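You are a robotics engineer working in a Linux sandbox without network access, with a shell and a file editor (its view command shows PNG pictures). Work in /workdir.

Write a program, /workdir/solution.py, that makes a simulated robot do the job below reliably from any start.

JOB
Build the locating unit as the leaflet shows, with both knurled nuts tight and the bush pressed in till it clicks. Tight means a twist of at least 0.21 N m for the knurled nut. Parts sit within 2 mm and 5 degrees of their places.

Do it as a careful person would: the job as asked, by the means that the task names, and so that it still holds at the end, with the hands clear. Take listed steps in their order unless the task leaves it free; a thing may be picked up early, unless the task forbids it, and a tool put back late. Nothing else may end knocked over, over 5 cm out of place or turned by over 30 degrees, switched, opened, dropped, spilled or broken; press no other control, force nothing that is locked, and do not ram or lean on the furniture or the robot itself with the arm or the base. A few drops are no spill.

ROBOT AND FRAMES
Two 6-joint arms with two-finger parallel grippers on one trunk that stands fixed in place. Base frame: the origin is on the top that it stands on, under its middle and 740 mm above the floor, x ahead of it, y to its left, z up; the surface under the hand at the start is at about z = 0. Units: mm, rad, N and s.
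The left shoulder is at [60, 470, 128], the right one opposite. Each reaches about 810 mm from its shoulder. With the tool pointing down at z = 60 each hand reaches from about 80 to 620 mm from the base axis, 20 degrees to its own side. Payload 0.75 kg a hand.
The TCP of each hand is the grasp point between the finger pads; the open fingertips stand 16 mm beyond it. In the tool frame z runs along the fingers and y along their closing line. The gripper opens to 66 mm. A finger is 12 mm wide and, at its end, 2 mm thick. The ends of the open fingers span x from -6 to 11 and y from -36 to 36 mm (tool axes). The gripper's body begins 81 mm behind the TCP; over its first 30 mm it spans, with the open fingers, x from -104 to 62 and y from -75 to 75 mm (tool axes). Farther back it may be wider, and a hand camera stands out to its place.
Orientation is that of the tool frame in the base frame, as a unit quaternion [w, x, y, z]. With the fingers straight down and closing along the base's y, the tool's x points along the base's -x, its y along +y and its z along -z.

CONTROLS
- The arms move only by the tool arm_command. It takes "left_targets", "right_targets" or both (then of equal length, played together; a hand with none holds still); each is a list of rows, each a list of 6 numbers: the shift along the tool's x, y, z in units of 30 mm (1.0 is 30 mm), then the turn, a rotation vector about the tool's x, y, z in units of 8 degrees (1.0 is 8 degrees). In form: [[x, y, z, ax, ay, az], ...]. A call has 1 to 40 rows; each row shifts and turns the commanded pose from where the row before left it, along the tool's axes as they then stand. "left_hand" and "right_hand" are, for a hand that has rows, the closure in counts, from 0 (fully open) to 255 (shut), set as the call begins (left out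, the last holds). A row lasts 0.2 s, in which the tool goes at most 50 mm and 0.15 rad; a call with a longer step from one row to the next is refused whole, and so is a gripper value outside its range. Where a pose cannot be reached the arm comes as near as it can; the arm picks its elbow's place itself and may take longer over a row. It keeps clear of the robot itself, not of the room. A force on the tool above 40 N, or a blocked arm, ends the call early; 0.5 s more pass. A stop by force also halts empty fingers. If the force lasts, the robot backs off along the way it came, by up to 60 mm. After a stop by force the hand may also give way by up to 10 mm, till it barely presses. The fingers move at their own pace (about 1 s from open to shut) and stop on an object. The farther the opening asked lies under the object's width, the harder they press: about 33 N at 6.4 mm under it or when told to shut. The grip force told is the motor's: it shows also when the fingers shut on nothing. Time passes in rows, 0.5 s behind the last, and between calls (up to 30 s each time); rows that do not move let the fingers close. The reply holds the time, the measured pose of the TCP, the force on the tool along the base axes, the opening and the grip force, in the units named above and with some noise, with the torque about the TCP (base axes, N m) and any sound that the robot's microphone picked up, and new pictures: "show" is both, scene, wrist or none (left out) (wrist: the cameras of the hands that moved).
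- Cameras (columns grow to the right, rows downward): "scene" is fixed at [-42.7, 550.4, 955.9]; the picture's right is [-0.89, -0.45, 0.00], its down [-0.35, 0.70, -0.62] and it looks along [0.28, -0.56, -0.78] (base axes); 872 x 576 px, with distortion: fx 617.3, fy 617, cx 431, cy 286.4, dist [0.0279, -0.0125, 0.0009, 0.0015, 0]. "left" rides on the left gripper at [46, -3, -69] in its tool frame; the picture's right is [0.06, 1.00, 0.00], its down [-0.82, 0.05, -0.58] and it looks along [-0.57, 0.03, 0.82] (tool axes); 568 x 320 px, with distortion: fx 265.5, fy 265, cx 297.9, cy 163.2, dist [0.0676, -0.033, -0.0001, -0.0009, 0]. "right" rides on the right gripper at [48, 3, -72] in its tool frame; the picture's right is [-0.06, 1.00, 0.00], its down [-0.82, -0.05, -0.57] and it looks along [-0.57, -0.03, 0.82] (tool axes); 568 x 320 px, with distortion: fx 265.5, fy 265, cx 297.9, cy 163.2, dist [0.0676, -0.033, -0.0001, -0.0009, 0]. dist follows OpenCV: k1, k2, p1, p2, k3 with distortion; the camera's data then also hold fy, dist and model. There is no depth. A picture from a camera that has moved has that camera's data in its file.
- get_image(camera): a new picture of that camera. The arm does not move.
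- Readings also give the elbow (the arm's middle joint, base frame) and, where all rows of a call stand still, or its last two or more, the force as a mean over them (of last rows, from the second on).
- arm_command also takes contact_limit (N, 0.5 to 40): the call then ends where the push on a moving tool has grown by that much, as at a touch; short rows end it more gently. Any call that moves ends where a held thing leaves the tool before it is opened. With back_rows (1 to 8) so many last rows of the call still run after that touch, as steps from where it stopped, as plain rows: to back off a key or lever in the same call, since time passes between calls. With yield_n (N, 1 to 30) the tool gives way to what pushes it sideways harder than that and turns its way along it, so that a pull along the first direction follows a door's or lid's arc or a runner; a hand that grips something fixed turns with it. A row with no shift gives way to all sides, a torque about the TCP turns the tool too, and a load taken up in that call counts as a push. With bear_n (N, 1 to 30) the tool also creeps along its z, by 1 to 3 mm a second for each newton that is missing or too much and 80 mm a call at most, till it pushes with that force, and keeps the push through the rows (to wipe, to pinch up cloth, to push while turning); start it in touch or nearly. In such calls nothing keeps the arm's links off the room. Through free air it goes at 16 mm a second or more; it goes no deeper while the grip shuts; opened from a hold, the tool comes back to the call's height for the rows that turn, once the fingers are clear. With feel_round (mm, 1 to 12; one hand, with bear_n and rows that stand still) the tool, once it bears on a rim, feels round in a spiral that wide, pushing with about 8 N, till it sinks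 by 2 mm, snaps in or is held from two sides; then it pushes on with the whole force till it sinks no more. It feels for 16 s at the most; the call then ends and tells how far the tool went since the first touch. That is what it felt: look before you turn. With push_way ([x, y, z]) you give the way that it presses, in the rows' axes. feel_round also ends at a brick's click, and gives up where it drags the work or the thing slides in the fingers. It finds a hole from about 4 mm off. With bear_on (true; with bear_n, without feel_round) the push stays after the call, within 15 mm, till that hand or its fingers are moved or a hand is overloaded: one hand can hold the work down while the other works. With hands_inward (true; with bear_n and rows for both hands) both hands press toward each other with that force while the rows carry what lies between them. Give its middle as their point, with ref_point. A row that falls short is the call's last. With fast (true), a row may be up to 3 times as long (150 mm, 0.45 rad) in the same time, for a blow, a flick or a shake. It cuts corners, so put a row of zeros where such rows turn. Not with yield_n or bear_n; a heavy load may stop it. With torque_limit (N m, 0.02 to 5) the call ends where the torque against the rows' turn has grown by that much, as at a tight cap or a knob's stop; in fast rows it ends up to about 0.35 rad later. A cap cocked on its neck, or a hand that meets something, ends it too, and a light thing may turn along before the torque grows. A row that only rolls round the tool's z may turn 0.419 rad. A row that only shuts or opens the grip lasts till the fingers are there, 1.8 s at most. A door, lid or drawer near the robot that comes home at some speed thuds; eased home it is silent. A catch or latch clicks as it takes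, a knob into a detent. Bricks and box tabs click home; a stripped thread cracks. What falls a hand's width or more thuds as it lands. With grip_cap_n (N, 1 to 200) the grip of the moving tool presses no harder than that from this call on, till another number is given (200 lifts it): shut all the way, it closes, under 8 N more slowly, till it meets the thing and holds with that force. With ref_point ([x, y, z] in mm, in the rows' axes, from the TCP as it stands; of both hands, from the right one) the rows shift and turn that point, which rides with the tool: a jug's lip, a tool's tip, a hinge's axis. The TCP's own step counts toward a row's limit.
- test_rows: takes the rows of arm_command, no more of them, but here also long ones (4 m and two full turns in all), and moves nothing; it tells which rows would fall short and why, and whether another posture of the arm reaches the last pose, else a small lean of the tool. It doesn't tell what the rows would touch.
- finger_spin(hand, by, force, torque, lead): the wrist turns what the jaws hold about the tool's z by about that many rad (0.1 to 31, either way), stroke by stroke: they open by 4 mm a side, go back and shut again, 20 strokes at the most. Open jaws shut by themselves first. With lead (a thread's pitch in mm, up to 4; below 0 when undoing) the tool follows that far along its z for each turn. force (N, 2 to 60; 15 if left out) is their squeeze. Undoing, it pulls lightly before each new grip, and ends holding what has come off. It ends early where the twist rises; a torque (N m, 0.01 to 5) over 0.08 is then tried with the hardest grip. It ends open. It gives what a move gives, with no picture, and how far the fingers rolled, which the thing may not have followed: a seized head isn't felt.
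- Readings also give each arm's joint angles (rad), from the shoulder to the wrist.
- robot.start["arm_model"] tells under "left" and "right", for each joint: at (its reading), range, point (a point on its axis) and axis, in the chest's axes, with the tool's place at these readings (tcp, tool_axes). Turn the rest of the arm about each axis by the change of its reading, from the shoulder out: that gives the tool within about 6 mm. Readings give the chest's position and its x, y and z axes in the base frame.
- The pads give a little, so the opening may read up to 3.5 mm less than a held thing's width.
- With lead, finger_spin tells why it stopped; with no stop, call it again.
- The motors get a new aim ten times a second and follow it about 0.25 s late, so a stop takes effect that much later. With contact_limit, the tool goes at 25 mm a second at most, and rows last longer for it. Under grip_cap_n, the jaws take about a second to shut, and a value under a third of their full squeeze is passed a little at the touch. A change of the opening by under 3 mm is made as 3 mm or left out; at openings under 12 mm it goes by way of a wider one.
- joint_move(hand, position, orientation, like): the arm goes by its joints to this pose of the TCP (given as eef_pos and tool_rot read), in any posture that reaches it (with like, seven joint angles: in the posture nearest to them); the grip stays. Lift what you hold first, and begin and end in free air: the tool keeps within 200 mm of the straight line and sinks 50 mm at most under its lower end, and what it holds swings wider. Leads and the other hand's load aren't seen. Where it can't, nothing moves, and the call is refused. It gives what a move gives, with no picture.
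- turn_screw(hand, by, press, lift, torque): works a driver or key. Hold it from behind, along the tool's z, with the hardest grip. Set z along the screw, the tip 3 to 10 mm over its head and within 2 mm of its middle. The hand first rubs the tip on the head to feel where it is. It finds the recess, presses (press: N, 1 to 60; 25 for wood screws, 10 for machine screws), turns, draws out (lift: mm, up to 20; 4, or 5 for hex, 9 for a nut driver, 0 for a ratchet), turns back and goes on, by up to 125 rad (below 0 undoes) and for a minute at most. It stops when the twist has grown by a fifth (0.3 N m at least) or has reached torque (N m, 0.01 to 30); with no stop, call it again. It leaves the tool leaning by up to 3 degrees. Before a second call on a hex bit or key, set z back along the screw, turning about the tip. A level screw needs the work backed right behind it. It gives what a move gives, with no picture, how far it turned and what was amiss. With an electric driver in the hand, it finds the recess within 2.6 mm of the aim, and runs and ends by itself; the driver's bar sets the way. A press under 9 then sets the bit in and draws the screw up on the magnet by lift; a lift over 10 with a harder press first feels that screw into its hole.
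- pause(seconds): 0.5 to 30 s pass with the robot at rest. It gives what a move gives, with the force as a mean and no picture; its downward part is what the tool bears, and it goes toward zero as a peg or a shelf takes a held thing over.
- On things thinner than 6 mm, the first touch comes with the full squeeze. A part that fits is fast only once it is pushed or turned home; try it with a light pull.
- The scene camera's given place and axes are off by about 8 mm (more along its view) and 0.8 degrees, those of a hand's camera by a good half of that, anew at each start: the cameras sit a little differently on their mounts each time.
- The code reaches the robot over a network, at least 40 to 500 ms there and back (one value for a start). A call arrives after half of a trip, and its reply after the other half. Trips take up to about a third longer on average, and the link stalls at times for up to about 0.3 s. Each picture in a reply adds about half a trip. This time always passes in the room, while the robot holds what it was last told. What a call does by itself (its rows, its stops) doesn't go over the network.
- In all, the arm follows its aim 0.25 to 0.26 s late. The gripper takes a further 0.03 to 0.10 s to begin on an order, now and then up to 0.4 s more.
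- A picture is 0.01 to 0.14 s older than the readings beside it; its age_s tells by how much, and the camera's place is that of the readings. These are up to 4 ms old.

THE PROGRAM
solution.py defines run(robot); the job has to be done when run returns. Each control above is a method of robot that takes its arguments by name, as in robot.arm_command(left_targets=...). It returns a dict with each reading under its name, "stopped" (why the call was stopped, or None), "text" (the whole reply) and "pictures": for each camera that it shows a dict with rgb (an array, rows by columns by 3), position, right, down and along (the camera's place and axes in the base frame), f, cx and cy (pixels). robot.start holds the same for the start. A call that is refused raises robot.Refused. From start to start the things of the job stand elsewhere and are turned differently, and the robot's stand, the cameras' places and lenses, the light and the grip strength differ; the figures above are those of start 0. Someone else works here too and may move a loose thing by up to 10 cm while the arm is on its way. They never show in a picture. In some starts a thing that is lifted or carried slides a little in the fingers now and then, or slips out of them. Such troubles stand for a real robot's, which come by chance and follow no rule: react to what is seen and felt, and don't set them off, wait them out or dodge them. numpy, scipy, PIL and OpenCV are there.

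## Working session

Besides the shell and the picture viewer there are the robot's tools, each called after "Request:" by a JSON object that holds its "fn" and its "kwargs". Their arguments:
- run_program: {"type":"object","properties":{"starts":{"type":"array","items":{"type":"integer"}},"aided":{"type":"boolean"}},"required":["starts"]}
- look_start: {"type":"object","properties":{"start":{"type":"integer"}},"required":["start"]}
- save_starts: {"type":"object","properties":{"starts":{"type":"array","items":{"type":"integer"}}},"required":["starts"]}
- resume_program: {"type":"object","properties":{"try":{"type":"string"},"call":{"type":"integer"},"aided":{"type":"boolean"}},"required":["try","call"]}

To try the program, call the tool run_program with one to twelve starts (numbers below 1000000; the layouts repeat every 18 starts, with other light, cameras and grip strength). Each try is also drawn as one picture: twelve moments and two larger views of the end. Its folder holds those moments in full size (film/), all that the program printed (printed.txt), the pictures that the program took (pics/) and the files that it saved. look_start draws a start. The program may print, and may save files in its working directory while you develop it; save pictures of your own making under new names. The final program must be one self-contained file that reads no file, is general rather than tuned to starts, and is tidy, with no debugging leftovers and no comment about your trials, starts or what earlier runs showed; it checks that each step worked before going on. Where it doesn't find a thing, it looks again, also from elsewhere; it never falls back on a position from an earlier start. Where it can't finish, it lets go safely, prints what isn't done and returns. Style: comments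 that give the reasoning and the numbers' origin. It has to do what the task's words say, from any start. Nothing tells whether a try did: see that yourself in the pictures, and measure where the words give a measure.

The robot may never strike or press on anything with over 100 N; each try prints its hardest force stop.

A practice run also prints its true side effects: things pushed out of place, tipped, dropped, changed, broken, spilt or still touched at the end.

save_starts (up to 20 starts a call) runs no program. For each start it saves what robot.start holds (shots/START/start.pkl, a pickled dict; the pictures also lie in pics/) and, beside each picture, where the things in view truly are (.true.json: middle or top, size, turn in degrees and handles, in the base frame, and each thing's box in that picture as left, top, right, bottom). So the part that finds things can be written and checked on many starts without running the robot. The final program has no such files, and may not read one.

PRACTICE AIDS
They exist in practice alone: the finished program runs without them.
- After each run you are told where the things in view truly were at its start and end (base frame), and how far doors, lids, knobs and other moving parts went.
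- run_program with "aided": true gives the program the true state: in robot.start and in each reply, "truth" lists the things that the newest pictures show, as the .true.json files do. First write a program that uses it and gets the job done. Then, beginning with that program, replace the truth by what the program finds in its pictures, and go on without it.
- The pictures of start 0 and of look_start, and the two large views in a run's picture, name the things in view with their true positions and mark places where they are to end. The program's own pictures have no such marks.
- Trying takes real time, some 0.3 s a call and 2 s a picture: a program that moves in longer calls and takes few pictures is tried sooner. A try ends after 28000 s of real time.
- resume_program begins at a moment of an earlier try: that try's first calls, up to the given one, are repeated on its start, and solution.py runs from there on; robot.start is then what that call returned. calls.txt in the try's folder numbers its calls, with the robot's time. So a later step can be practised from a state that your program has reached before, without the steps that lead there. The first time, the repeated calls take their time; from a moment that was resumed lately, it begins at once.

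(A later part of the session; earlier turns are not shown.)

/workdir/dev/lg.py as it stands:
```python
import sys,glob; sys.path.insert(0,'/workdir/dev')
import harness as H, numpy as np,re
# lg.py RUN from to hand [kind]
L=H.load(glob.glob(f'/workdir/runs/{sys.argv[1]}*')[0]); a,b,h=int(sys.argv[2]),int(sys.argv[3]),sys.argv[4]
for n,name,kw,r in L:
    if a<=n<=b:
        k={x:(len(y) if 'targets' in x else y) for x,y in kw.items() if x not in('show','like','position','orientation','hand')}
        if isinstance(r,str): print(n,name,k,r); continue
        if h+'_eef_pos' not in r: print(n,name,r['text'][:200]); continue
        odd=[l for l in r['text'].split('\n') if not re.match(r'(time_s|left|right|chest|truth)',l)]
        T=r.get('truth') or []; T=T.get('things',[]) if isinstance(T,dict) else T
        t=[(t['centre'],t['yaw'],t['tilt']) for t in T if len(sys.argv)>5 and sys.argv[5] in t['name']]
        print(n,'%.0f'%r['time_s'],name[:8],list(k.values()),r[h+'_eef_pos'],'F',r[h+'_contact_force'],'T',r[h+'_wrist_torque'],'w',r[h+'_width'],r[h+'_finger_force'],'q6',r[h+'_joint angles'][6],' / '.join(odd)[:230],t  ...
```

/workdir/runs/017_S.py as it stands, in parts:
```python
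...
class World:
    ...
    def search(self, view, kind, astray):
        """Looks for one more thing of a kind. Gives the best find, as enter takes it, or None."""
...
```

```bash
cd /workdir; cat src/a_geometry.py src/b_shapes.py
```

```text
"""Builds the locating unit: dowels, riser, blue and red shim, retainer, washers, nuts, bush, ring, pin.

The arms' readings are off by several degrees while the fits have a few tenths of a millimetre of play, so
everything rests on the cameras. Each thing has a small model whose edges are fitted to the pictures, and one
Kalman filter holds the poses of all things together with the errors of the joints and of the camera mounts.
Before a part is put in, the part and its seat are measured in the same picture, where those errors cancel.

Units are mm, rad and N. A pose is a 4 x 4 matrix; a twist is a shift followed by a rotation vector.
"""
import itertools
from contextlib import suppress
from functools import cached_property

import cv2
import numpy as np

DEG = np.pi / 180
HANDS = ('left', 'right')


# ---------------------------------------------------------------------------------------------- rigid motions

def rot_y(angle):
    c, s = np.cos(angle), np.sin(angle)
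    return np.stack([c, 0 * c, s, 0 * c, 1 + 0 * c, 0 * c, -s, 0 * c, c], -1).reshape(np.shape(c) + (3, 3))


def rot_z(angle):
    c, s = np.cos(angle), np.sin(angle)
    return np.stack([c, -s, 0 * c, s, c, 0 * c, 0 * c, 0 * c, 1 + 0 * c], -1).reshape(np.shape(c) + (3, 3))


def pose(place=(0, 0, 0), rotation=np.eye(3)):
    matrix = np.zeros(np.shape(rotation)[:-2] + (4, 4))
    matrix[..., :3, :3], matrix[..., :3, 3], matrix[..., 3, 3] = rotation, place, 1
    return matrix


def inverse(matrix):
    return pose(-matrix[:3, :3].T @ matrix[:3, 3], matrix[:3, :3].T)


def apply(matrix, points):
    return np.asarray(points, float) @ matrix[:3, :3].T + matrix[:3, 3]


def raised(matrix, height):
    return pose((0, 0, height)) @ matrix


def moved(matrix, twist):
    """The pose after a twist along its own axes."""
    return matrix @ pose(twist[:3], cv2.Rodrigues(np.array(twist[3:], float))[0])


def between(first, second):
    """The twist that takes the first pose to the second."""
    step = inverse(first) @ second
    return np.r_[step[:3, 3], cv2.Rodrigues(step[:3, :3].copy())[0].ravel()]


def adjoint(matrix):
    """Carries a small twist from a pose's own axes to those of its parent."""
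    result = np.zeros((6, 6))
    result[:3, :3] = result[3:, 3:] = matrix[:3, :3]
    result[:3, 3:] = np.cross(matrix[:3, 3], matrix[:3, :3].T).T
    return result


def heading(vector):
    return np.arctan2(vector[1], vector[0])


def unit(vectors):
    return vectors / (np.linalg.norm(vectors, axis=-1, keepdims=True) + 1e-12)


# ---------------------------------------------------------------------------------------------- the arms' build

DOWN = np.diag([-1.0, 1.0, -1.0])
SHOULDER = {'left': np.array([60.0, 470.0, 128.0]), 'right': np.array([60.0, -470.0, 128.0])}
# From robot.start['arm_model']: the elbow lies 300 mm along and 60 mm off the upper arm, the wrist 300 mm
# farther on, and the TCP 199.7 mm beyond the wrist.
UPPER_ARM, ELBOW_OFFSET, FOREARM, HAND = np.hypot(300, 60), np.arctan2(60, 300), 300.0, 199.7


def links(hand, q):
    """Each joint's axis and a point on it (waist, shoulder, elbow, forearm, pitch, roll), and the tool's pose."""
    waist = rot_z(q[0])
    elbow = SHOULDER[hand] + (waist @ rot_y(q[1] + ELBOW_OFFSET))[:, 2] * UPPER_ARM
    forearm = waist @ rot_y(q[1] + q[2]) @ rot_z(q[3])
    wrist = elbow + forearm[:, 2] * FOREARM
    tool = forearm @ rot_y(q[4]) @ rot_z(q[5])
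    axes = np.array([waist[:, 2], waist[:, 1], waist[:, 1], forearm[:, 2], forearm[:, 1], tool[:, 2]])
    points = np.array([SHOULDER[hand], SHOULDER[hand], elbow, wrist, wrist, wrist])
    return axes, points, pose(wrist + tool[:, 2] * HAND, tool)


def forward(hand, q):
    return links(hand, q)[2]


def joints_for(hand, tool):
    """Joint angles for a tool pose or an array of them, elbow up. Beyond the reach the arm is stretched out toward it."""
    x, y, z = np.moveaxis(tool[..., :3, 3] - tool[..., :3, 2] * HAND - SHOULDER[hand], -1, 0)
    bend = np.arccos(np.clip((x * x + y * y + z * z - UPPER_ARM ** 2 - FOREARM ** 2) / (2 * UPPER_ARM * FOREARM), -1, 1))
    upper = np.arctan2(np.hypot(x, y), z) - np.arctan2(FOREARM * np.sin(bend), UPPER_ARM + FOREARM * np.cos(bend))
    rest = (rot_z(np.arctan2(y, x)) @ rot_y(upper + bend)).swapaxes(-1, -2) @ tool[..., :3, :3]
    return np.stack([np.arctan2(y, x), upper - ELBOW_OFFSET, bend + ELBOW_OFFSET, np.arctan2(rest[..., 1, 2], rest[..., 0, 2]),
                     np.arccos(np.clip(rest[..., 2, 2], -1, 1)), np.arctan2(rest[..., 2, 1], -rest[..., 2, 0])], -1)


# ---------------------------------------------------------------------------------------------- models of the things

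def line(start, end, spacing=3.5):
    """Edge samples, each a point and a tangent."""
    start, end = np.array(start, float), np.array(end, float)
    count = max(2, round(np.linalg.norm(end - start) / spacing))
    along = (np.arange(count)[:, None] + 0.5) / count
    return np.c_[start + along * (end - start), np.tile(unit(end - start), (count, 1))]


def outline(corners, spacing=3.5):
    return np.vstack([line(a, b, spacing) for a, b in zip(corners, corners[1:] + corners[:1])])


def rectangle(half_x, half_y, z, x=0, spacing=3.5):
    return outline([(x + i * half_x, j * half_y, z) for i, j in ((-1, -1), (1, -1), (1, 1), (-1, 1))], spacing)


def circle(radius, z, x=0, y=0):
    angles = np.linspace(0, 2 * np.pi, max(16, round(3 * radius)), endpoint=False)
    c, s = np.cos(angles), np.sin(angles)
    return np.c_[x + radius * c, y + radius * s, z + 0 * c, -s, c, 0 * c]


def block(half_x, half_y, height, x=0):
    """A solid: its middle's pose, its half sizes, and whether it is round about its z."""
    return pose((x, 0, height / 2)), (half_x, half_y, height / 2), False


def cylinder(radius, bottom, top, x=0, y=0):
    return pose((x, y, (bottom + top) / 2)), (radius, radius, (top - bottom) / 2), True


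class Solids:
    """Blocks and cylinders, for lines of sight and for distances."""

    def __init__(self, solids):
        self.inverses = np.array([inverse(middle) for middle, _, _ in solids]).reshape(-1, 4, 4)
        self.halves = np.array([half for _, half, _ in solids], float).reshape(-1, 1, 3)
        self.round = np.array([is_round for _, _, is_round in solids], bool).reshape(-1, 1)

    def _local(self, points):
        return points @ self.inverses[:, :3, :3].transpose(0, 2, 1) + self.inverses[:, None, :3, 3]

    def hide(self, points, eye, margin=-0.5):
        """Which points are hidden from the eye. With the solids shrunk a little, their own edges are not."""
        half = self.halves + margin
        start = self._local(points)
        way = self._local(eye[None]) - start + 1e-9
        one, other = (-half - start) / way, (half - start) / way
        enter, leave = np.minimum(one, other).max(2), np.maximum(one, other).min(2)
        square = (way[..., :2] ** 2).sum(2)
        nearest = -(start[..., :2] * way[..., :2]).sum(2) / square
        chord = np.sqrt(np.maximum(nearest ** 2 - ((start[..., :2] ** 2).sum(2) - half[..., 0] ** 2) / square, 0))
        enter = np.where(self.round, np.maximum(enter, nearest - chord), enter)
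        leave = np.where(self.round, np.minimum(leave, nearest + chord), leave)
        return (np.minimum(leave, 1) > np.maximum(enter, 0)).any(0)

    def distance(self, points):
        """From each point to the nearest solid; below zero inside."""
        local = self._local(points)
        out = np.abs(local) - self.halves
        radial = np.hypot(local[..., 0], local[..., 1]) - self.halves[..., 0]
        out[..., 0] = np.where(self.round, radial, out[..., 0])
        out[..., 1] = np.where(self.round, -1e3, out[..., 1])
        return (np.linalg.norm(np.maximum(out, 0), axis=2) + np.minimum(out.max(2), 0)).min(0, initial=1e3)


class Shape:
    """A thing's solids, edges and colour, with the origin in the middle of its underside.

    turned holds (x, y, profile of radii and heights) of its round portions, whose outline depends on the view;
    skin holds points that show its colour, beside points that don't; period is the turn after which it looks
    alike (0 if it is round); contrast scales how strong an edge has to be; deck is the height of its flat top.
    """

    own = np.eye(4)    # the part's own frame, which differs once it has toppled

    def __init__(self, solids=(), edges=(), turned=(), skin=(), beside=(), colour=None, period=0.0, contrast=1.0, deck=0.0):
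        self.solids, self.colour, self.period, self.contrast, self.deck = list(solids), colour, period, contrast, deck
        self.fixed_edges = np.vstack([np.zeros((0, 6)), *edges])
        self.skin, self.beside = (np.vstack([np.zeros((0, 6)), *samples])[:, :3] for samples in (skin, beside))
        flanks = [np.zeros((0, 5))]
        for x, y, profile in turned:
            for (r0, z0), (r1, z1) in zip(profile, profile[1:]):
                if z1 > z0:
                    self.solids.append(cylinder(min(r0, r1), z0, z1, x, y))
                    flanks += [[x, y, r, z, (r1 - r0) / (z1 - z0)] for r, _, z, *_ in line((r0, 0, z0), (r1, 0, z1), 2.2)]
        self.flanks = np.vstack(flanks)
        self.body = Solids(self.solids)
        self.radius = np.linalg.norm(self.fixed_edges[:, :2], axis=1).max(initial=0)

    def edges(self, eye):
        """The edge samples that the thing itself doesn't hide from an eye given in its own frame.

        A last column is 1 for a true edge and 0 for the outline of a round flank.
        """
        x, y, radius, z, slope = self.flanks.T
        grazing = (radius + slope * (eye[2] - z)) / (np.hypot(eye[0] - x, eye[1] - y) + 1e-9)
        samples = [np.c_[self.fixed_edges, np.ones(len(self.fixed_edges))]]
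        for side in (-1, 1):
            angle = np.arctan2(eye[1] - y, eye[0] - x) + side * np.arccos(np.clip(grazing, -1, 1))
            c, s = np.cos(angle), np.sin(angle)
            samples.append(np.c_[x + radius * c, y + radius * s, z, slope * c, slope * s, 1 + 0 * c, 0 * c][abs(grazing) < 0.9])
        samples = np.vstack(samples)
        return samples[~self.body.hide(samples[:, :3], eye)]


class Toppled(Shape):
    """A round part that has fallen over by so many degrees."""

    def __init__(self, upright, angle):
        rims = upright.fixed_edges[:, :3]
        own = pose(rotation=rot_y(angle * DEG)) @ pose((0, 0, -rims[:, 2].max() / 2))
        self.upright, self.own = upright, raised(own, -apply(own, rims)[:, 2].min())
        super().__init__([(self.own @ middle, half, is_round) for middle, half, is_round in upright.solids],
                         [self._carry(upright.fixed_edges)], skin=[self._carry(np.tile(upright.skin, 2))],
                         colour=upright.colour, period=0 if angle == 180 else 2 * np.pi, contrast=upright.contrast)

    def _carry(self, samples):
        return np.c_[apply(self.own, samples[:, :3]), samples[:, 3:6] @ self.own[:3, :3].T, samples[:, 6:]]

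    def edges(self, eye):
        return self._carry(self.upright.edges(apply(inverse(self.own), eye)))


def plate(thickness, colour, marks=(), bosses=()):
    """The plates are 124 x 40 mm, with holes for the studs and the dowels."""
    holes = [circle(radius, thickness, side * x) for side in (-1, 1) for x, radius in ((STUD_Y, 5.7), (DOWEL_Y, 6.3))]
    corners = [line((x, y, 0), (x, y, thickness)) for x in (-61.9, 61.9) for y in (-19.9, 19.9)]
    edges = [rectangle(62, 20, thickness), rectangle(61.5, 19.5, 0), *corners, *holes, *marks]
    skin = [line((-60, y, thickness), (60, y, thickness), 10) for y in (-14, 14)]
    return Shape([block(62, 20, thickness), *bosses], edges, skin=skin, colour=colour, period=np.pi, deck=thickness)


def round_part(profile, rims, skin, colour, contrast=1.0):
    return Shape(edges=[circle(*rim) for rim in rims], turned=[(0, 0, profile)],
                 skin=[circle(*ring) for ring in skin], colour=colour, contrast=contrast)


def dowel(*marks):
    """It mirrors what is around it, so its outline is faint."""
    return round_part([(5.9, 0), (5.9, 65)], [(5.9, 1), (4.9, 65), *marks], [(6, 35), (6, 55)], 'steel', 0.6)


def leaflet():
    """A sheet of 421 x 303 mm leaning back by 30 degrees on a prop; the origin is under the sheet's middle."""
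    sheet, prop = pose((-76, 0, 2), rot_y(30 * DEG)), pose((117, 0, 0), rot_y(-9 * DEG))
    face = [tuple(corner) for corner in apply(sheet, [(0, -210.5, 0), (0, 210.5, 0), (0, 210.5, 303), (0, -210.5, 303)])]
    slabs = [(sheet @ pose((10, 0, 151)), (10, 210, 151), False), (prop @ pose((-10, 0, 132)), (10, 210, 132), False)]
    return Shape(slabs, [outline(face, 9)], colour='white', period=2 * np.pi, contrast=1.5, beside=[line((-95, -200, 0), (-95, 200, 0), 20)],
                 skin=[line(*apply(sheet, [(-1, -200, up), (-1, 200, up)]), 40) for up in (30, 120, 210, 285)])


# All sizes were measured by fitting these models to close pictures from many sides.
BASE_TOP, BOARD_TOP, RAIL_TOP, STUD_TOP = 24.0, 22.0, 20.0, 90.0
DOWEL_Y, STUD_Y = 26.0, 48.0
SHAPES = {
    'base': Shape([block(54.5, 89.5, BASE_TOP)],
                  [rectangle(54.3, 89.2, BASE_TOP), rectangle(54.6, 89.5, 0, spacing=7), rectangle(6.9, 45, BASE_TOP, -42.1)]
                  + [circle(6.5, BASE_TOP, 0, y) for y in (-DOWEL_Y, DOWEL_Y)]
                  + [circle(3.9, STUD_TOP, 0, y) for y in (-STUD_Y, STUD_Y)]
                  + [circle(5, 28.3, x, y) for x in (-41, 41) for y in (-76, 76)],
                  turned=[(0, y, [(4.8, BASE_TOP), (4.8, STUD_TOP)]) for y in (-STUD_Y, STUD_Y)],
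                  skin=[rectangle(27, 82, BASE_TOP, spacing=15), line((48, -60, BASE_TOP), (48, 60, BASE_TOP), 15)],
                  colour='steel', period=2 * np.pi, deck=BASE_TOP),
    'board': Shape([block(130, 75, BOARD_TOP)], [rectangle(129.6, 74.6, BOARD_TOP, spacing=6), rectangle(129.6, 74.4, 0, spacing=12)],
                   skin=[rectangle(122, 67, BOARD_TOP, spacing=25), line((-100, 0, BOARD_TOP), (100, 0, BOARD_TOP), 25)],
                   beside=[rectangle(145, 90, 0, spacing=25)], colour='white', period=np.pi, deck=BOARD_TOP),
    'leaflet': leaflet(),
    'rails': Shape([block(5, 38, RAIL_TOP, x) for x in (-33, 33)]),
    'riser': plate(30, 'yellow'),
    'blue shim': plate(5, 'blue'),
    'green shim': plate(4, 'green'),
    'red shim': plate(3, 'red'),
    'retainer': plate(14, 'black', [circle(11.5, 14), circle(14.85, 14.5), circle(18, 14.5)], [cylinder(17.5, 10, 14)]),
    'dowel': dowel(),
    'washer': round_part([(12.8, 0), (12.8, 4)], [(12.8, 0.5), (12.7, 3.9), (5.7, 4)], [(9.5, 4)], 'steel'),
    'nut': round_part([(11, 0), (11, 7), (15.05, 7), (15.05, 20)], [(5.4, 0), (10.8, 0), (15.05, 7), (14.7, 20), (5.4, 20)],
                      [(8, 0), (15.1, 13), (10, 20)], 'black'),
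    'bush': round_part([(11.3, 0), (11.3, 13.5), (13.8, 13.5), (13.8, 17)], [(8.5, 0), (11.3, 1.2), (13.7, 17), (8.5, 17)],
                       [(11, 17), (11.3, 6)], 'brass'),
    'ring': round_part([(16.9, 0), (16.9, 12)], [(16.85, 0), (16.85, 11.7), (8.4, 11.7)], [(12.7, 12)], 'orange'),
    'pin': round_part([(7.7, 0), (7.7, 27), (11.45, 27), (11.45, 56), (9, 66), (4, 74)], [(7.7, 0), (11.45, 27), (4, 74)],
                      [(11.45, 45), (10.2, 61), (6.5, 70)], 'polished'),
}
# Where parts are kept, by what lies under them: the dowels stand in holes of the board, whose dark rim shows
# better than they do, the washers lie on its posts, and the shims on two rails.
KEPT = {('dowel', 'board'): (dowel((7.6, 17)), 5.0), ('washer', 'board'): (SHAPES['washer'], 34.0),
        **{(kind, None): (SHAPES[kind], RAIL_TOP) for kind in SHAPES if 'shim' in kind}}
# How a part that has slipped out may lie: on its side or upside down. The bush's flange keeps its axis aslant.
TOPPLED = {kind: [Toppled(SHAPES[kind], angle) for angle in angles]
           for kind, angles in (('dowel', [90]), ('pin', [90]), ('ring', [90]), ('nut', [90, 180]), ('bush', [79.5, 180]))}
# The robot's own stand: the camera mast at the origin, and each arm's foot plate and turret.
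STAND = [cylinder(50, 0, 50), cylinder(35, 50, 400, -10)] + [
    cylinder(radius, 0, top, *SHOULDER[hand][:2]) for hand in HANDS for radius, top in ((105, 15), (70, 130))]


def finger_outline(width, side):
    """A finger as its hand's camera sees it (tool frame): down its back, round its tip and up its inner edge."""
    corners = np.array([(14.79, 14.87, -15), (9.01, 2.17, 14), (7.5, 0, 15.35), (0, 0, 15.1), (-1.38, 0, 14), (-21.18, 5.53, -40)])
    return (corners + (0, width / 2, 0)) * (1, side, 1)


def fingers(width):
    outlines = [finger_outline(width, side) for side in (-1, 1)]
    return Shape(edges=[line(corners[i], corners[i + 1], 1.5) for corners in outlines for i in (0, 2, 4)], contrast=4)
```

```bash
cd /workdir; cat dev/harness.py; cat dev/ovs.py dev/ds.py dev/mkdata.py; ls data | head -50; du -sh runs data
```

```text
"""dev harness: logs every call, draws overlays, keeps checkpoints for resume_program"""
import os, re, sys, time, pickle, traceback, builtins
os.environ['OMP_NUM_THREADS']='1'
import numpy as np, cv2
import S, dbg, cfg
cv2.setNumThreads(1)
try:
    import threadpoolctl; threadpoolctl.threadpool_limits(1)
except Exception: pass
G=dict(n=0,job=None,view=None,truth={},t=0,out='.')
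def pack(r):
    r=dict(r)
    if 'pictures' in r: r['pictures']={k:dict(p,rgb=cv2.imencode('.png',p['rgb'])[1]) for k,p in r['pictures'].items()}
    return r
def unpack(r):
    r=dict(r)
    if 'pictures' in r: r['pictures']={k:dict(p,rgb=cv2.imdecode(p['rgb'],1)) for k,p in r['pictures'].items()}
    return r
def load(folder):
    out=[]
    with open(folder+'/log.pkl','rb') as f:
        while True:
            try: out.append(pickle.load(f))
            except Exception: return out
def flush_view():
    if G['view'] is None or G['job'] is None: return
    n,v=G['view']; G['view']=None; W=G['job'].world; cam=v.camera.pose; items=[]
    for t in W.things:
        if t.kind and len(t.shape.fixed_edges): items.append((t.shape,S.inverse(cam)@t.pose,(0,255,0) if t.parent is not None and t.parent.kind is None else (255,0,255),W.solids(cam,[t])))
    im=dbg.overlay(S,v,items,2); cv2.putText(im,str(n),(6,24),0,.8,(255,255,0),2)
    os.makedirs(G['out']+'/ov',exist_ok=True); cv2.imwrite(f"{G['out']}/ov/{n:04d}.jpg",im[:,:,::-1],[1,88])
class Proxy:
    def __init__(s,robot):
        s._r=robot; s.start=robot.start; s.Refused=robot.Refused; s._f=open('log.pkl','ab'); s._log('start',{},robot.start)
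    def _log(s,name,kw,r):
        pickle.dump((G['n'],name,kw,pack(r) if isinstance(r,dict) else r),s._f); s._f.flush()
        if isinstance(r,dict):
            G['t']=r.get('time_s',G['t']); G['last']=r
            if r.get('truth'): G['truth']=r['truth']
    def __getattr__(s,name):
        def call(**kw):
            flush_view(); G['n']+=1
            try: r=getattr(s._r,name)(**kw)
            except s.Refused as e: s._log(name,kw,str(e)); print('REFUSED',name,e); raise
            s._log(name,kw,r)
            odd=[l for l in r['text'].split('\n') if not re.match(r'(time_s|left|right|chest|truth|stops so far)',l)]
            if (odd or r.get('stopped')) and name!='test_rows': print('   !!',name,r.get('stopped'),' / '.join(odd)[:400])
            return r
        return call
    def __reduce__(s): return (type(None),())
class Replay(Proxy):
    def __init__(s,log,n=0):
        s._l={e[0]:e for e in log}; s.start=unpack(log[0][3]); s.Refused=type('Refused',(Exception,),{}); G['n']=n
    def __getattr__(s,name):
        def call(**kw):
            flush_view(); G['n']+=1
            if G['n'] not in s._l or s._l[G['n']][1]!=name: raise SystemExit(f"replay ends at {G['n']}")
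            r=s._l[G['n']][3]
            if isinstance(r,str): raise s.Refused(r)
            if kw.get('show')=='wrist' and not r['pictures']: raise SystemExit(f"replay diverges at {G['n']}")
            G['t']=r.get('time_s',G['t']); G['last']=r
            if r.get('truth'): G['truth']=r['truth']
            return unpack(r)
        return call
def checkpoint(tag):
    job=G['job']; os.makedirs(G['out']+'/ck',exist_ok=True)
    for a in job.arms: a.reply={k:v for k,v in a.reply.items() if k!='pictures'}
    pickle.dump(job,open(f"{G['out']}/ck/{G['n']}.pkl",'wb')); print('== checkpoint',tag)
def fresh(t):
    sh=t.shape
    if isinstance(sh,S.Toppled): return min(S.TOPPLED[t.kind],key=lambda x:abs(x.own[2,2]-sh.own[2,2]))
    if t.kind=='dowel' and t.parent is None and abs(t.pose[2,3]-5)<2: return S.KEPT['dowel','board'][0]
    return S.SHAPES[t.kind]
def restore(path,robot):
    job=pickle.load(open(path,'rb'))
    for a in job.arms: a.robot=robot
    for t in job.world.things:
        if t.kind: t.shape=fresh(t)
    G['job']=job; return job
def truth_of(kind):
    T=G['truth']; T=T.get('things',[]) if isinstance(T,dict) else T
    return [(t['centre'],t['yaw'],t['tilt'],t['foot_top_z']) for t in T if t['name']==dbg.NAMES.get(kind,kind)]
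def report(job,start):
    T=dbg.truths(start%18); out=[]
    for t in job.world.things:
        if t.kind and t.kind!='rails':
            tt=T.get(dbg.NAMES.get(t.kind,t.kind))
            e=min((t.pose[:3,3]-(*x['centre'][:2],x['foot_top_z'][0]) for x in tt),key=np.linalg.norm) if tt else None
            out.append(f"{t.kind}{'@' if e is None else ' '}{','.join('%.0f'%x for x in (t.pose[:3,3] if e is None else e))}")
    print(' ',' | '.join(out),'MISSING',job.missing(S.WANTED))
    for a in job.arms: print(' ',a.hand,np.degrees(a.joints.offsets).round(1),a.camera.local[:3,3].round(1))
def install():
    if G.get('installed'): return
    G['installed']=True
    real=builtins.print
    vf=open(G['out']+'/verbose.txt','a')
    def stamped(*a,**k):
        s=' '.join(map(str,a)); real(f"[{G['n']} {G['t']:.0f}s]",s,file=vf,flush=True)
        if G.get('loud') or not s.startswith((' ','==')): real(f"[{G['n']}]",s[:200 if 'Traceback' not in s else 3000],flush=True)
    S.print=stamped; globals()['print']=stamped
    view=S.Arm._view
    def _view(s,r): v=view(s,r); G['view']=(G['n'],v); return v
    S.Arm._view=_view
    init=S.Job.__init__
    def _init(s,r): init(s,r); G['job']=s
    S.Job.__init__=_init
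    cfg.install(sys.modules[__name__])
def run(robot):
    install(); G['start']=int(os.getcwd().split('start')[-1].split('_')[0]); t0=time.process_time()
    try: cfg.main(sys.modules[__name__],Proxy(robot))
    except Exception: print(traceback.format_exc())
    flush_view(); print('cpu %.0f s'%(time.process_time()-t0))
import sys,glob; sys.path.insert(0,'/workdir/dev')
from dbg import *
# ovs.py RUN start:n start:n ... [s=scale] [c=cols] [crop=x0,y0,x1,y1 in picture px]
o=dict(a.split('=') for a in sys.argv if '=' in a); A=[a for a in sys.argv[1:] if '=' not in a]; ims=[]
for a in A[1:]:
    st,n,*cr=a.split(':'); n=min((int(f[-8:-4]) for f in glob.glob(f'/workdir/runs/{A[0]}_start{st}/ov/*.jpg')),key=lambda k:abs(k-int(n)+.1)); im=cv2.imread(f'/workdir/runs/{A[0]}_start{st}/ov/{int(n):04d}.jpg')[:,:,::-1]
    if cr or 'crop' in o:
        x0,y0,x1,y1=[2*int(x) for x in (cr[0] if cr else o['crop']).split(',')]; im=im[y0:y1,x0:x1]
    im=im.copy(); im[:30,:150]//=3; cv2.putText(im,f'{st}:{n}',(4,24),0,.8,(255,255,0),2)
    s=float(o.get('s',.6)); ims.append(cv2.resize(im,None,fx=s,fy=s,interpolation=cv2.INTER_AREA if s<1 else cv2.INTER_CUBIC))
montage(ims,int(o.get('c',2)),'/workdir/tmp/a.png')
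"""dataset of views: for e in entries(run,start): W,arm,view=open_entry(e)"""
import sys,pickle,types,glob; sys.path.insert(0,'/workdir/dev')
import S, numpy as np, cv2
from dbg import *
cv2.setNumThreads(1)
def sets(pat='*'): return sorted(glob.glob(f'/workdir/data/{pat}.pkl'),key=lambda p:[int(x) for x in p.split('/')[-1][:-4].split('_')])
def entries(path): return pickle.load(open(path,'rb'))
def name(path): return path.split('/')[-1][:-4]
def open_entry(e):
    s=pickle.loads(e['before']); W=s['world']
    for t in W.things: t.shape=S.SHAPES.get(t.kind,S.Shape())
    for k,v in S.World().__dict__.items(): W.__dict__.setdefault(k,v)
    for t in W.things:
        for k,v in S.Thing().__dict__.items(): t.__dict__.setdefault(k,v)
    arm=types.SimpleNamespace(**s['arms'][e['hand']])
    view=W.view(dict(e['pic'],rgb=cv2.imdecode(e['pic']['rgb'],1)),arm.camera); view.mask_fingers(S.inverse(arm.camera.local),arm.width)
    return W,arm,view
def true_of(e,kind):
    return [t for t in e['truth'] or [] if t['name']==NAMES.get(kind,kind)]
def true_pose(t): return S.pose((*t['centre'][:2],t['foot_top_z'][0]),S.rot_z(t['yaw']*S.DEG))
"""mkdata.py RUN starts..: replays a run with its own code; keeps each view with the world before and after it"""
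import sys,importlib.util,pickle,copy,traceback,os; sys.path.insert(0,'/workdir/dev')
RUN=sys.argv[1]
spec=importlib.util.spec_from_file_location('S',f'/workdir/runs/{RUN}_S.py'); S=importlib.util.module_from_spec(spec); sys.modules['S']=S; spec.loader.exec_module(S)
import harness as H, numpy as np, cv2
S.print=lambda *a,**k:None
def snap(job):
    W=job.world; keep={id(t):t.shape for t in W.things}
    for t in W.things: t.shape=None
    b=pickle.dumps(dict(world=W,arms={a.hand:dict(camera=a.camera,tool=a.tool,joints=a.joints,held=a.held if a.held in W.things else None,width=a.width,pinch=a.grip and a.grip.pinch) for a in job.arms}))
    for t in W.things: t.shape=keep[id(t)]
    return b
D=[]; view=S.Arm._view
def _view(s,r):
    p=r['pictures'][s.hand]; st=[f.name for f in traceback.extract_stack() if f.name in('overlook','calibrate','survey','take','insert','set_down','tighten','check_seat','withdraw','refind')]
    D.append(dict(n=H.G['n'],hand=s.hand,pic=dict(p,rgb=cv2.imencode('.png',p['rgb'])[1]),before=snap(J[0]),truth=r.get('truth'),phase='/'.join(st),step=next((x.kind for x in J[0].steps if not x.done),None)))
    return view(s,r)
S.Arm._view=_view
def after():
    if D and 'after' not in D[-1]: D[-1]['after']=dict(camera=J[0].arms[D[-1]['hand']=='right'].camera.pose,things=[(t.kind,t.pose,None if t.parent is None else t.parent.kind or 'tool') for t in J[0].world.things if t.kind])
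H.flush_view=after
for st in sys.argv[2:]:
    D.clear(); H.G['n']=0; R=H.Replay(H.load(f'/workdir/runs/{RUN}_start{st}')); J=[S.Job(R)]; fails=[0]
    refind=S.Job.refind
    def _refind(s,*a):
        try: refind(s,*a)
        except S.Trouble: raise SystemExit('not found')
    S.Job.refind=_refind
    try:
        J[0].prepare()
        for step in J[0].steps: J[0].do(step)
    except (SystemExit,S.Trouble) as e: print(st,e,H.G['n'])
    S.Job.refind=refind; after(); pickle.dump(D,open(f'/workdir/data/{RUN}_{st}.pkl','wb')); print(st,len(D),flush=True)
014_1.pkl
014_10.pkl
014_11.pkl
014_12.pkl
014_13.pkl
014_3.pkl
014_4.pkl
014_5.pkl
014_6.pkl
014_7.pkl
014_8.pkl
014_9.pkl
4.2G	runs
627M	data
```

```bash
cd /workdir; grep -n "ring" runs/017_start28/verbose.txt | head -20; for k in dowel riser shim retainer washer nut bush ring pin; do :; done; python - <<'E'
import glob,re,collections
st=collections.Counter()
for f in sorted(glob.glob('runs/01[67]_start*/verbose.txt')):
    kind=None;L=open(f).read().split('\n')
    for i,l in enumerate(L):
        m=re.search(r'  ([a-z ]+): (left|right) arm, lean (-?\d+)',l)
        if m: kind=m.group(1).strip(); st[kind,'take']+=1
        if 'lowered to' in l and 'wiggled' in L[i+1]:
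            n=2 if 'wiggled' in L[i+2] else 1
            lag=float(L[i+n].split('lag')[1]); st[kind,('ok%d'%n if lag<3.5 else 'stuck')]+=1
for k in sorted(st): print(k,st[k])
E
```

```text
11:[40 193s]     found ring [-10. 105.  -0.] up 1.0 aslant False q 0.94 r 0.95 c 0.98 seen 0.57 d 326
18:[64 315s]   leaflet -8,-0,-0 | board -3,-7,0 | base@239,43,1 | nut -4,-6,0 | nut -3,-6,0 | bush -4,-6,0 | dowel -3,-7,0 | dowel -3,-6,0 | washer -4,-6,-0 | washer -4,-7,-0 | ring -1,-7,-0 | riser 0,-8,-0 | retainer 2,-10,-0 | green shim@354,432,20 | red shim 4,-9,0 | pin -6,-10,-0 | blue shim 5,-11,-0 MISSING []
234:[381 1068s] == checkpoint ring
235:[381 1068s]   ring: left arm, lean 50, cost 12.7, shift 0.0 
236:[383 1089s] ring: it is not where it was
237:[386 1095s]     found ring [ -4. 114.  -0.] up 1.0 aslant False q 0.96 r 0.98 c 1.00 seen 1.00 d 327
238:[387 1100s]   ring: left arm, lean 50, cost 14.1, shift 0.0 
239:[388 1110s] ring: it is not where it was
240:[391 1120s]     found ring [ -4. 114.  -0.] up 1.0 aslant False q 0.96 r 0.98 c 1.00 seen 1.00 d 327
241:[392 1125s]   ring: left arm, lean 55, cost 14.3, shift 0.0 
242:[393 1134s] ring: it is not where it was
243:[396 1141s]     found ring [ -4. 114.  -0.] up 1.0 aslant False q 0.96 r 0.98 c 1.00 seen 1.00 d 327
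244:[397 1146s]   ring: left arm, lean 50, cost 15.6, shift 0.0 
245:[398 1159s] ring: it is not where it was
246:[401 1169s]     found ring [ -4. 114.  -0.] up 1.0 aslant False q 0.96 r 0.98 c 1.00 seen 1.00 d 327
247:[402 1174s]   ring: left arm, lean 55, cost 15.8, shift 0.0 
248:[403 1185s] ring: it is not where it was
249:[406 1192s]     found ring [ -4. 114.  -0.] up 1.0 aslant False q 0.98 r 0.99 c 1.00 seen 1.00 d 325
250:[407 1197s]   ring: left arm, lean 50, cost 17.1, shift 0.0 
251:[408 1208s] ring: it is not where it was
('blue shim', 'take') 19
('bush', 'ok1') 1
('bush', 'ok2') 4
('bush', 'take') 9
('dowel', 'ok1') 2
('dowel', 'ok2') 1
('dowel', 'stuck') 26
('dowel', 'take') 68
('nut', 'take') 54
('pin', 'ok1') 1
('pin', 'stuck') 24
('pin', 'take') 15
('red shim', 'ok1') 2
('red shim', 'take') 18
('retainer', 'ok1') 1
('retainer', 'take') 19
('ring', 'take') 21
('riser', 'ok1') 4
('riser', 'ok2') 1
('riser', 'take') 20
('washer', 'ok1') 1
('washer', 'ok2') 1
('washer', 'stuck') 1
('washer', 'take') 35
```

```bash
cd /workdir; export OMP_NUM_THREADS=1 OPENBLAS_NUM_THREADS=1; export PYTHONPATH=$PYTHONPATH:/workdir/dev; python dev/ovs.py 017 28:383 28:386 28:388 28:393 s=0.6 c=2; python dev/lg.py 017_start28 381 389 left ring
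```

```text
381 1068 arm_comm [9] [258.9, 590.2, 324.1] F [-0.5, 0.3, 0.1] T [0.04, 0.0, -0.01] w 49.2 0.1 q6 -0.042  [([-3.0, 117.0, 6.0], 91.0, 0)]
382 1081 arm_comm [30] [258.8, 590.1, 324.5] F [0.1, 0.3, 0.2] T [-0.02, 0.0, -0.05] w 49.2 0.0 q6 -0.042  [([-3.0, 117.0, 6.0], 91.0, 0)]
383 1089 arm_comm [36, 63] [4.4, 130.3, 94.0] F [1.0, 0.1, 4.8] T [0.2, 0.08, -0.23] w 49.2 0.0 q6 -2.189  [([-3.0, 117.0, 6.0], 91.0, 0)]
384 1090 arm_comm [1, 28] [4.2, 130.3, 93.3] F [1.2, 1.6, 4.1] T [0.12, -0.09, -0.08] w 58.3 0.0 q6 -2.189  [([-3.0, 117.0, 6.0], 91.0, 0)]
385 1092 arm_comm [9] [4.7, 128.4, 126.8] F [0.0, 0.3, -7.5] T [-0.18, -0.1, 0.2] w 58.3 0.2 q6 -2.091  [([-3.0, 117.0, 6.0], 91.0, 0)]
386 1095 arm_comm [10, 2] [117.7, 197.6, 212.3] F [0.2, -2.2, -6.7] T [-0.3, 0.04, 0.03] w 65.4 0.1 q6 -1.15  [([-3.0, 117.0, 6.0], 91.0, 0)]
387 1100 arm_comm [10, 2] [75.5, 152.6, 105.6] F [-0.8, -0.7, 4.9] T [0.29, 0.0, -0.13] w 65.4 0.1 q6 -2.059  [([-3.0, 117.0, 6.0], 91.0, 0)]
388 1110 arm_comm [7, 63] [6.3, 129.8, 93.8] F [-3.0, 9.5, 0.6] T [-0.11, -0.29, 0.11] w 49.2 0.0 q6 -2.246  [([-3.0, 117.0, 6.0], 91.0, 0)]
389 1111 arm_comm [1, 28] [5.8, 129.9, 93.9] F [-3.5, 9.2, 0.5] T [-0.11, -0.28, 0.11] w 58.3 0.0 q6 -2.253  [([-3.0, 117.0, 6.0], 91.0, 0)]
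```

View /workdir/tmp/a.png

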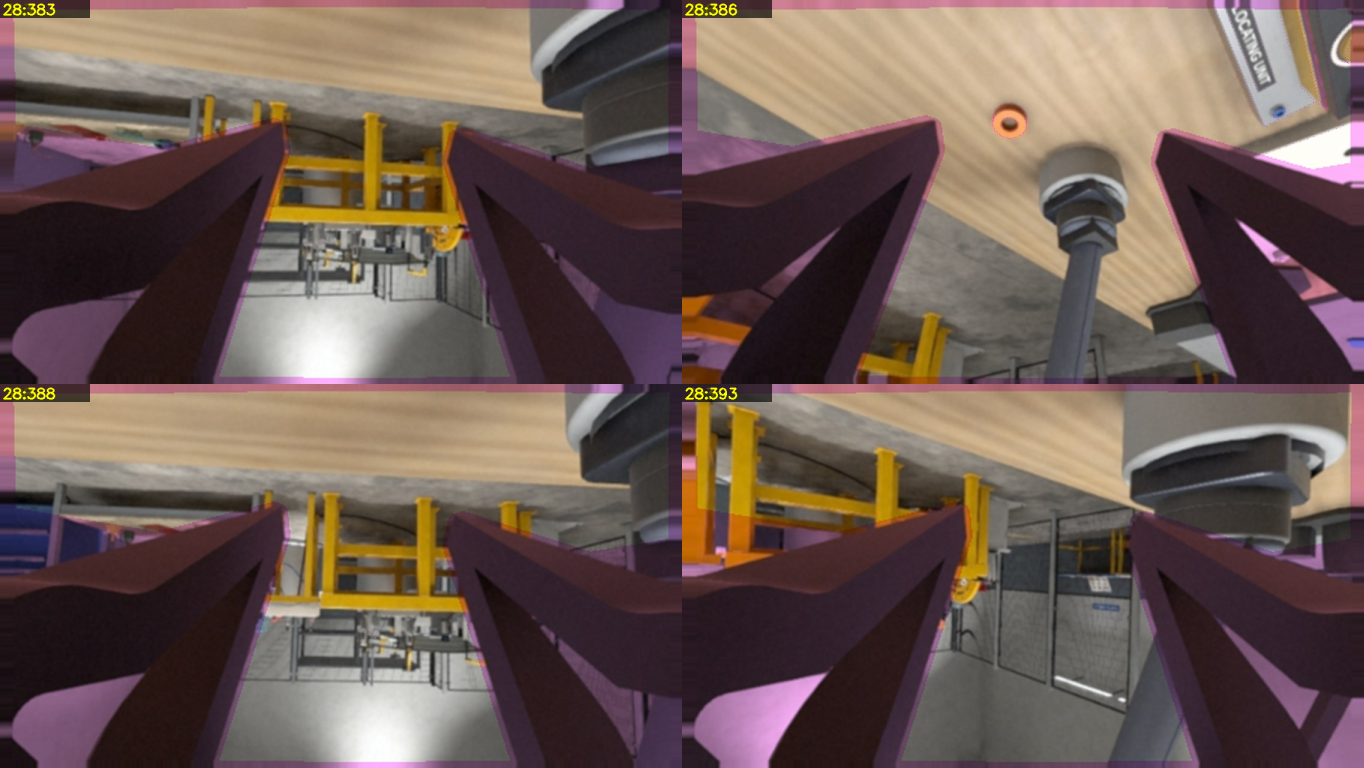

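```bash
cd /workdir; export OMP_NUM_THREADS=1 OPENBLAS_NUM_THREADS=1; export PYTHONPATH=$PYTHONPATH:/workdir/dev; grep -n "checkpoint nut" runs/017_start26/verbose.txt; awk '/checkpoint nut/{c++} c>=2' runs/017_start26/verbose.txt | grep -v "twist 0" | head -70 | cut -c1-220
```

```text
127:[254 786s] == checkpoint nut
182:[317 925s] == checkpoint nut
[317 925s] == checkpoint nut
[317 925s]   nut: right arm, lean 0, cost 0.4, shift 0.0 
[328 952s] FORCED DROP nut row 19 of 25 at [341.8, -106.5, 140.5] [([429.0, -160.0, 10.0], 180.0, 180, [0.0, 20.0]), ([340.0, -2.0, 90.0], -40.0, 0, [80.0, 100.0])]
[328 952s] nut: the right arm was stopped: forced drop
[332 961s]     found nut [ 419. -163.   -0.] up 1.0 aslant False q 0.77 r 0.77 c 0.56 seen 0.86 d 247
[333 968s]     missed nut [ 419. -163.   -0.] q 0.26 seen 1.00 credit 0
[336 983s]     found nut [ 423. -166.   -0.] up 1.0 aslant False q 0.81 r 0.80 c 0.62 seen 1.00 d 271
[337 988s]   nut: right arm, lean -10, cost 5.9, shift 0.0 by way of the top
[350 1028s]   nut: right arm, lean 0, cost 0.1, shift 0.0 
[360 1053s]     over the seat, off by [ 0.02 -1.49  0.19] mm [-0.35  0.14 -0.03] deg
[361 1056s]     over the seat, off by [-0.22 -0.66 -0.31] mm [-0.16  0.46 -0.04] deg
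[362 1058s]     lowered to 86.5, lag 0.74, off [ 0.87 -0.28] [0.6, 2.6, 3.7]
[363 1059s]     end: part at [ 1.05 -0.03  6.57  0.    0.   -0.  ]
[365 1068s]     stroke: found False nut at [0.   0.   7.69 0.   0.   0.  ] tool miss [ 0.3 -1.5  3.5]
[366 1073s] nut: the fingers have lost it
[369 1084s]     seated at [-0.51 -0.53 -5.42] [0.1 1.1 0. ]
[374 1095s]     twist -0.01 q6 -2.615 w 28.9
[383 1104s]     twist -0.02 q6 -1.358 w 28.9
[386 1108s]     twist -0.02 q6 -0.938 w 28.9
[401 1123s]     twist -0.01 q6 1.162 w 28.9
[414 1141s]     stroke: found True nut at [ 0.12 -0.85 -4.8  -0.   -0.02  0.  ] tool miss [-1.5 -0.9  1.5]
[440 1169s]     twist -0.02 q6 0.699 w 29.3
[443 1172s]     twist -0.01 q6 1.115 w 29.3
[454 1183s]     twist -0.01 q6 2.658 w 29.3
[456 1189s]     stroke: found True nut at [-0.19 -0.7  -4.42  0.   -0.02  0.  ] tool miss [ 0.1 -0.5  2.6]
[469 1204s]     twist -0.05 q6 -1.123 w 28.9
[479 1214s]     twist -0.01 q6 0.281 w 28.5
[481 1216s]     twist -0.01 q6 0.555 w 28.5
[498 1238s]     stroke: found True nut at [ 0.31 -0.78 -4.35 -0.   -0.01  0.  ] tool miss [-0.8  0.   2. ]
[504 1246s]     twist -0.00 q6 -2.103 w 28.9
[508 1250s]     twist -0.02 q6 -1.545 w 28.9
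[509 1251s]     twist -0.01 q6 -1.405 w 28.9
[510 1252s]     twist -0.02 q6 -1.259 w 28.9
[526 1269s]     twist -0.00 q6 0.978 w 28.5
[530 1273s]     twist -0.03 q6 1.543 w 28.5
[536 1280s]     twist -0.01 q6 2.376 w 28.5
[540 1288s]     stroke: found True nut at [-0.4  -0.6  -4.52 -0.   -0.02  0.  ] tool miss [ 0.4 -0.6  0.1]
[543 1291s]     twist -0.01 q6 -2.526 w 29.3
[545 1294s]     twist -0.01 q6 -2.245 w 29.3
[547 1296s]     twist -0.06 q6 -1.960 w 29.3
[550 1299s]     twist -0.01 q6 -1.542 w 29.3
[563 1313s]     twist -0.01 q6 0.273 w 29.3
[567 1317s]     twist -0.01 q6 0.835 w 29.3
[568 1318s]     twist -0.01 q6 0.978 w 29.3
[573 1323s]     twist -0.02 q6 1.675 w 29.3
[582 1336s]     stroke: found True nut at [ 0.11 -0.9  -4.4   0.   -0.02  0.  ] tool miss [-0.3 -0.5 -0.3]
[599 1355s]     twist -0.03 q6 -0.564 w 28.5
[610 1367s]     twist -0.03 q6 0.981 w 28.5
[612 1369s]     twist -0.01 q6 1.259 w 28.5
[616 1373s]     twist -0.02 q6 1.822 w 28.5
[624 1386s]     stroke: found True nut at [ 0.21 -0.37 -4.85 -0.   -0.01  0.  ] tool miss [-0.2 -0.2 -0.7]
[640 1404s]     twist -0.01 q6 -0.706 w 28.5
[652 1416s]     twist -0.01 q6 0.981 w 28.5
[666 1435s]     stroke: found True nut at [-0.06 -0.49 -4.49  0.   -0.02  0.  ] tool miss [ 0.2 -0.1 -0.4]
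[668 1438s]     twist -0.04 q6 -2.660 w 29.3
[670 1440s]     twist -0.00 q6 -2.383 w 29.3
[672 1442s]     twist -0.00 q6 -2.105 w 29.3
[706 1478s]     twist -0.00 q6 2.657 w 29.3
[708 1484s]     stroke: found True nut at [ 0.31 -0.64 -4.5   0.01 -0.01  0.  ] tool miss [ 0.  -0.1 -0.4]
[718 1495s]     twist -0.01 q6 -1.546 w 28.9
[736 1514s]     twist -0.00 q6 0.976 w 28.9
[750 1532s]     stroke: found True nut at [ 0.26 -0.68 -4.62  0.01 -0.01  0.  ] tool miss [-0.1 -0.4 -0. ]
[787 1572s]     twist -0.03 q6 2.233 w 28.5
[792 1581s]     stroke: found True nut at [ 0.29 -0.6  -4.43  0.   -0.01  0.  ] tool miss [ 0.1 -0.2  0.7]
[812 1603s]     twist -0.01 q6 -0.146 w 29.3
[824 1616s]     twist -0.02 q6 1.535 w 29.3
[834 1630s]     stroke: found True nut at [ 0.1  -0.78 -4.27  0.   -0.01  0.  ] tool miss [0.5 0.8 0.7]
[846 1644s]     twist -0.01 q6 -1.264 w 28.9
[848 1646s]     twist -0.04 q6 -0.981 w 28.9
[856 1654s]     twist -0.01 q6 0.136 w 28.9
```

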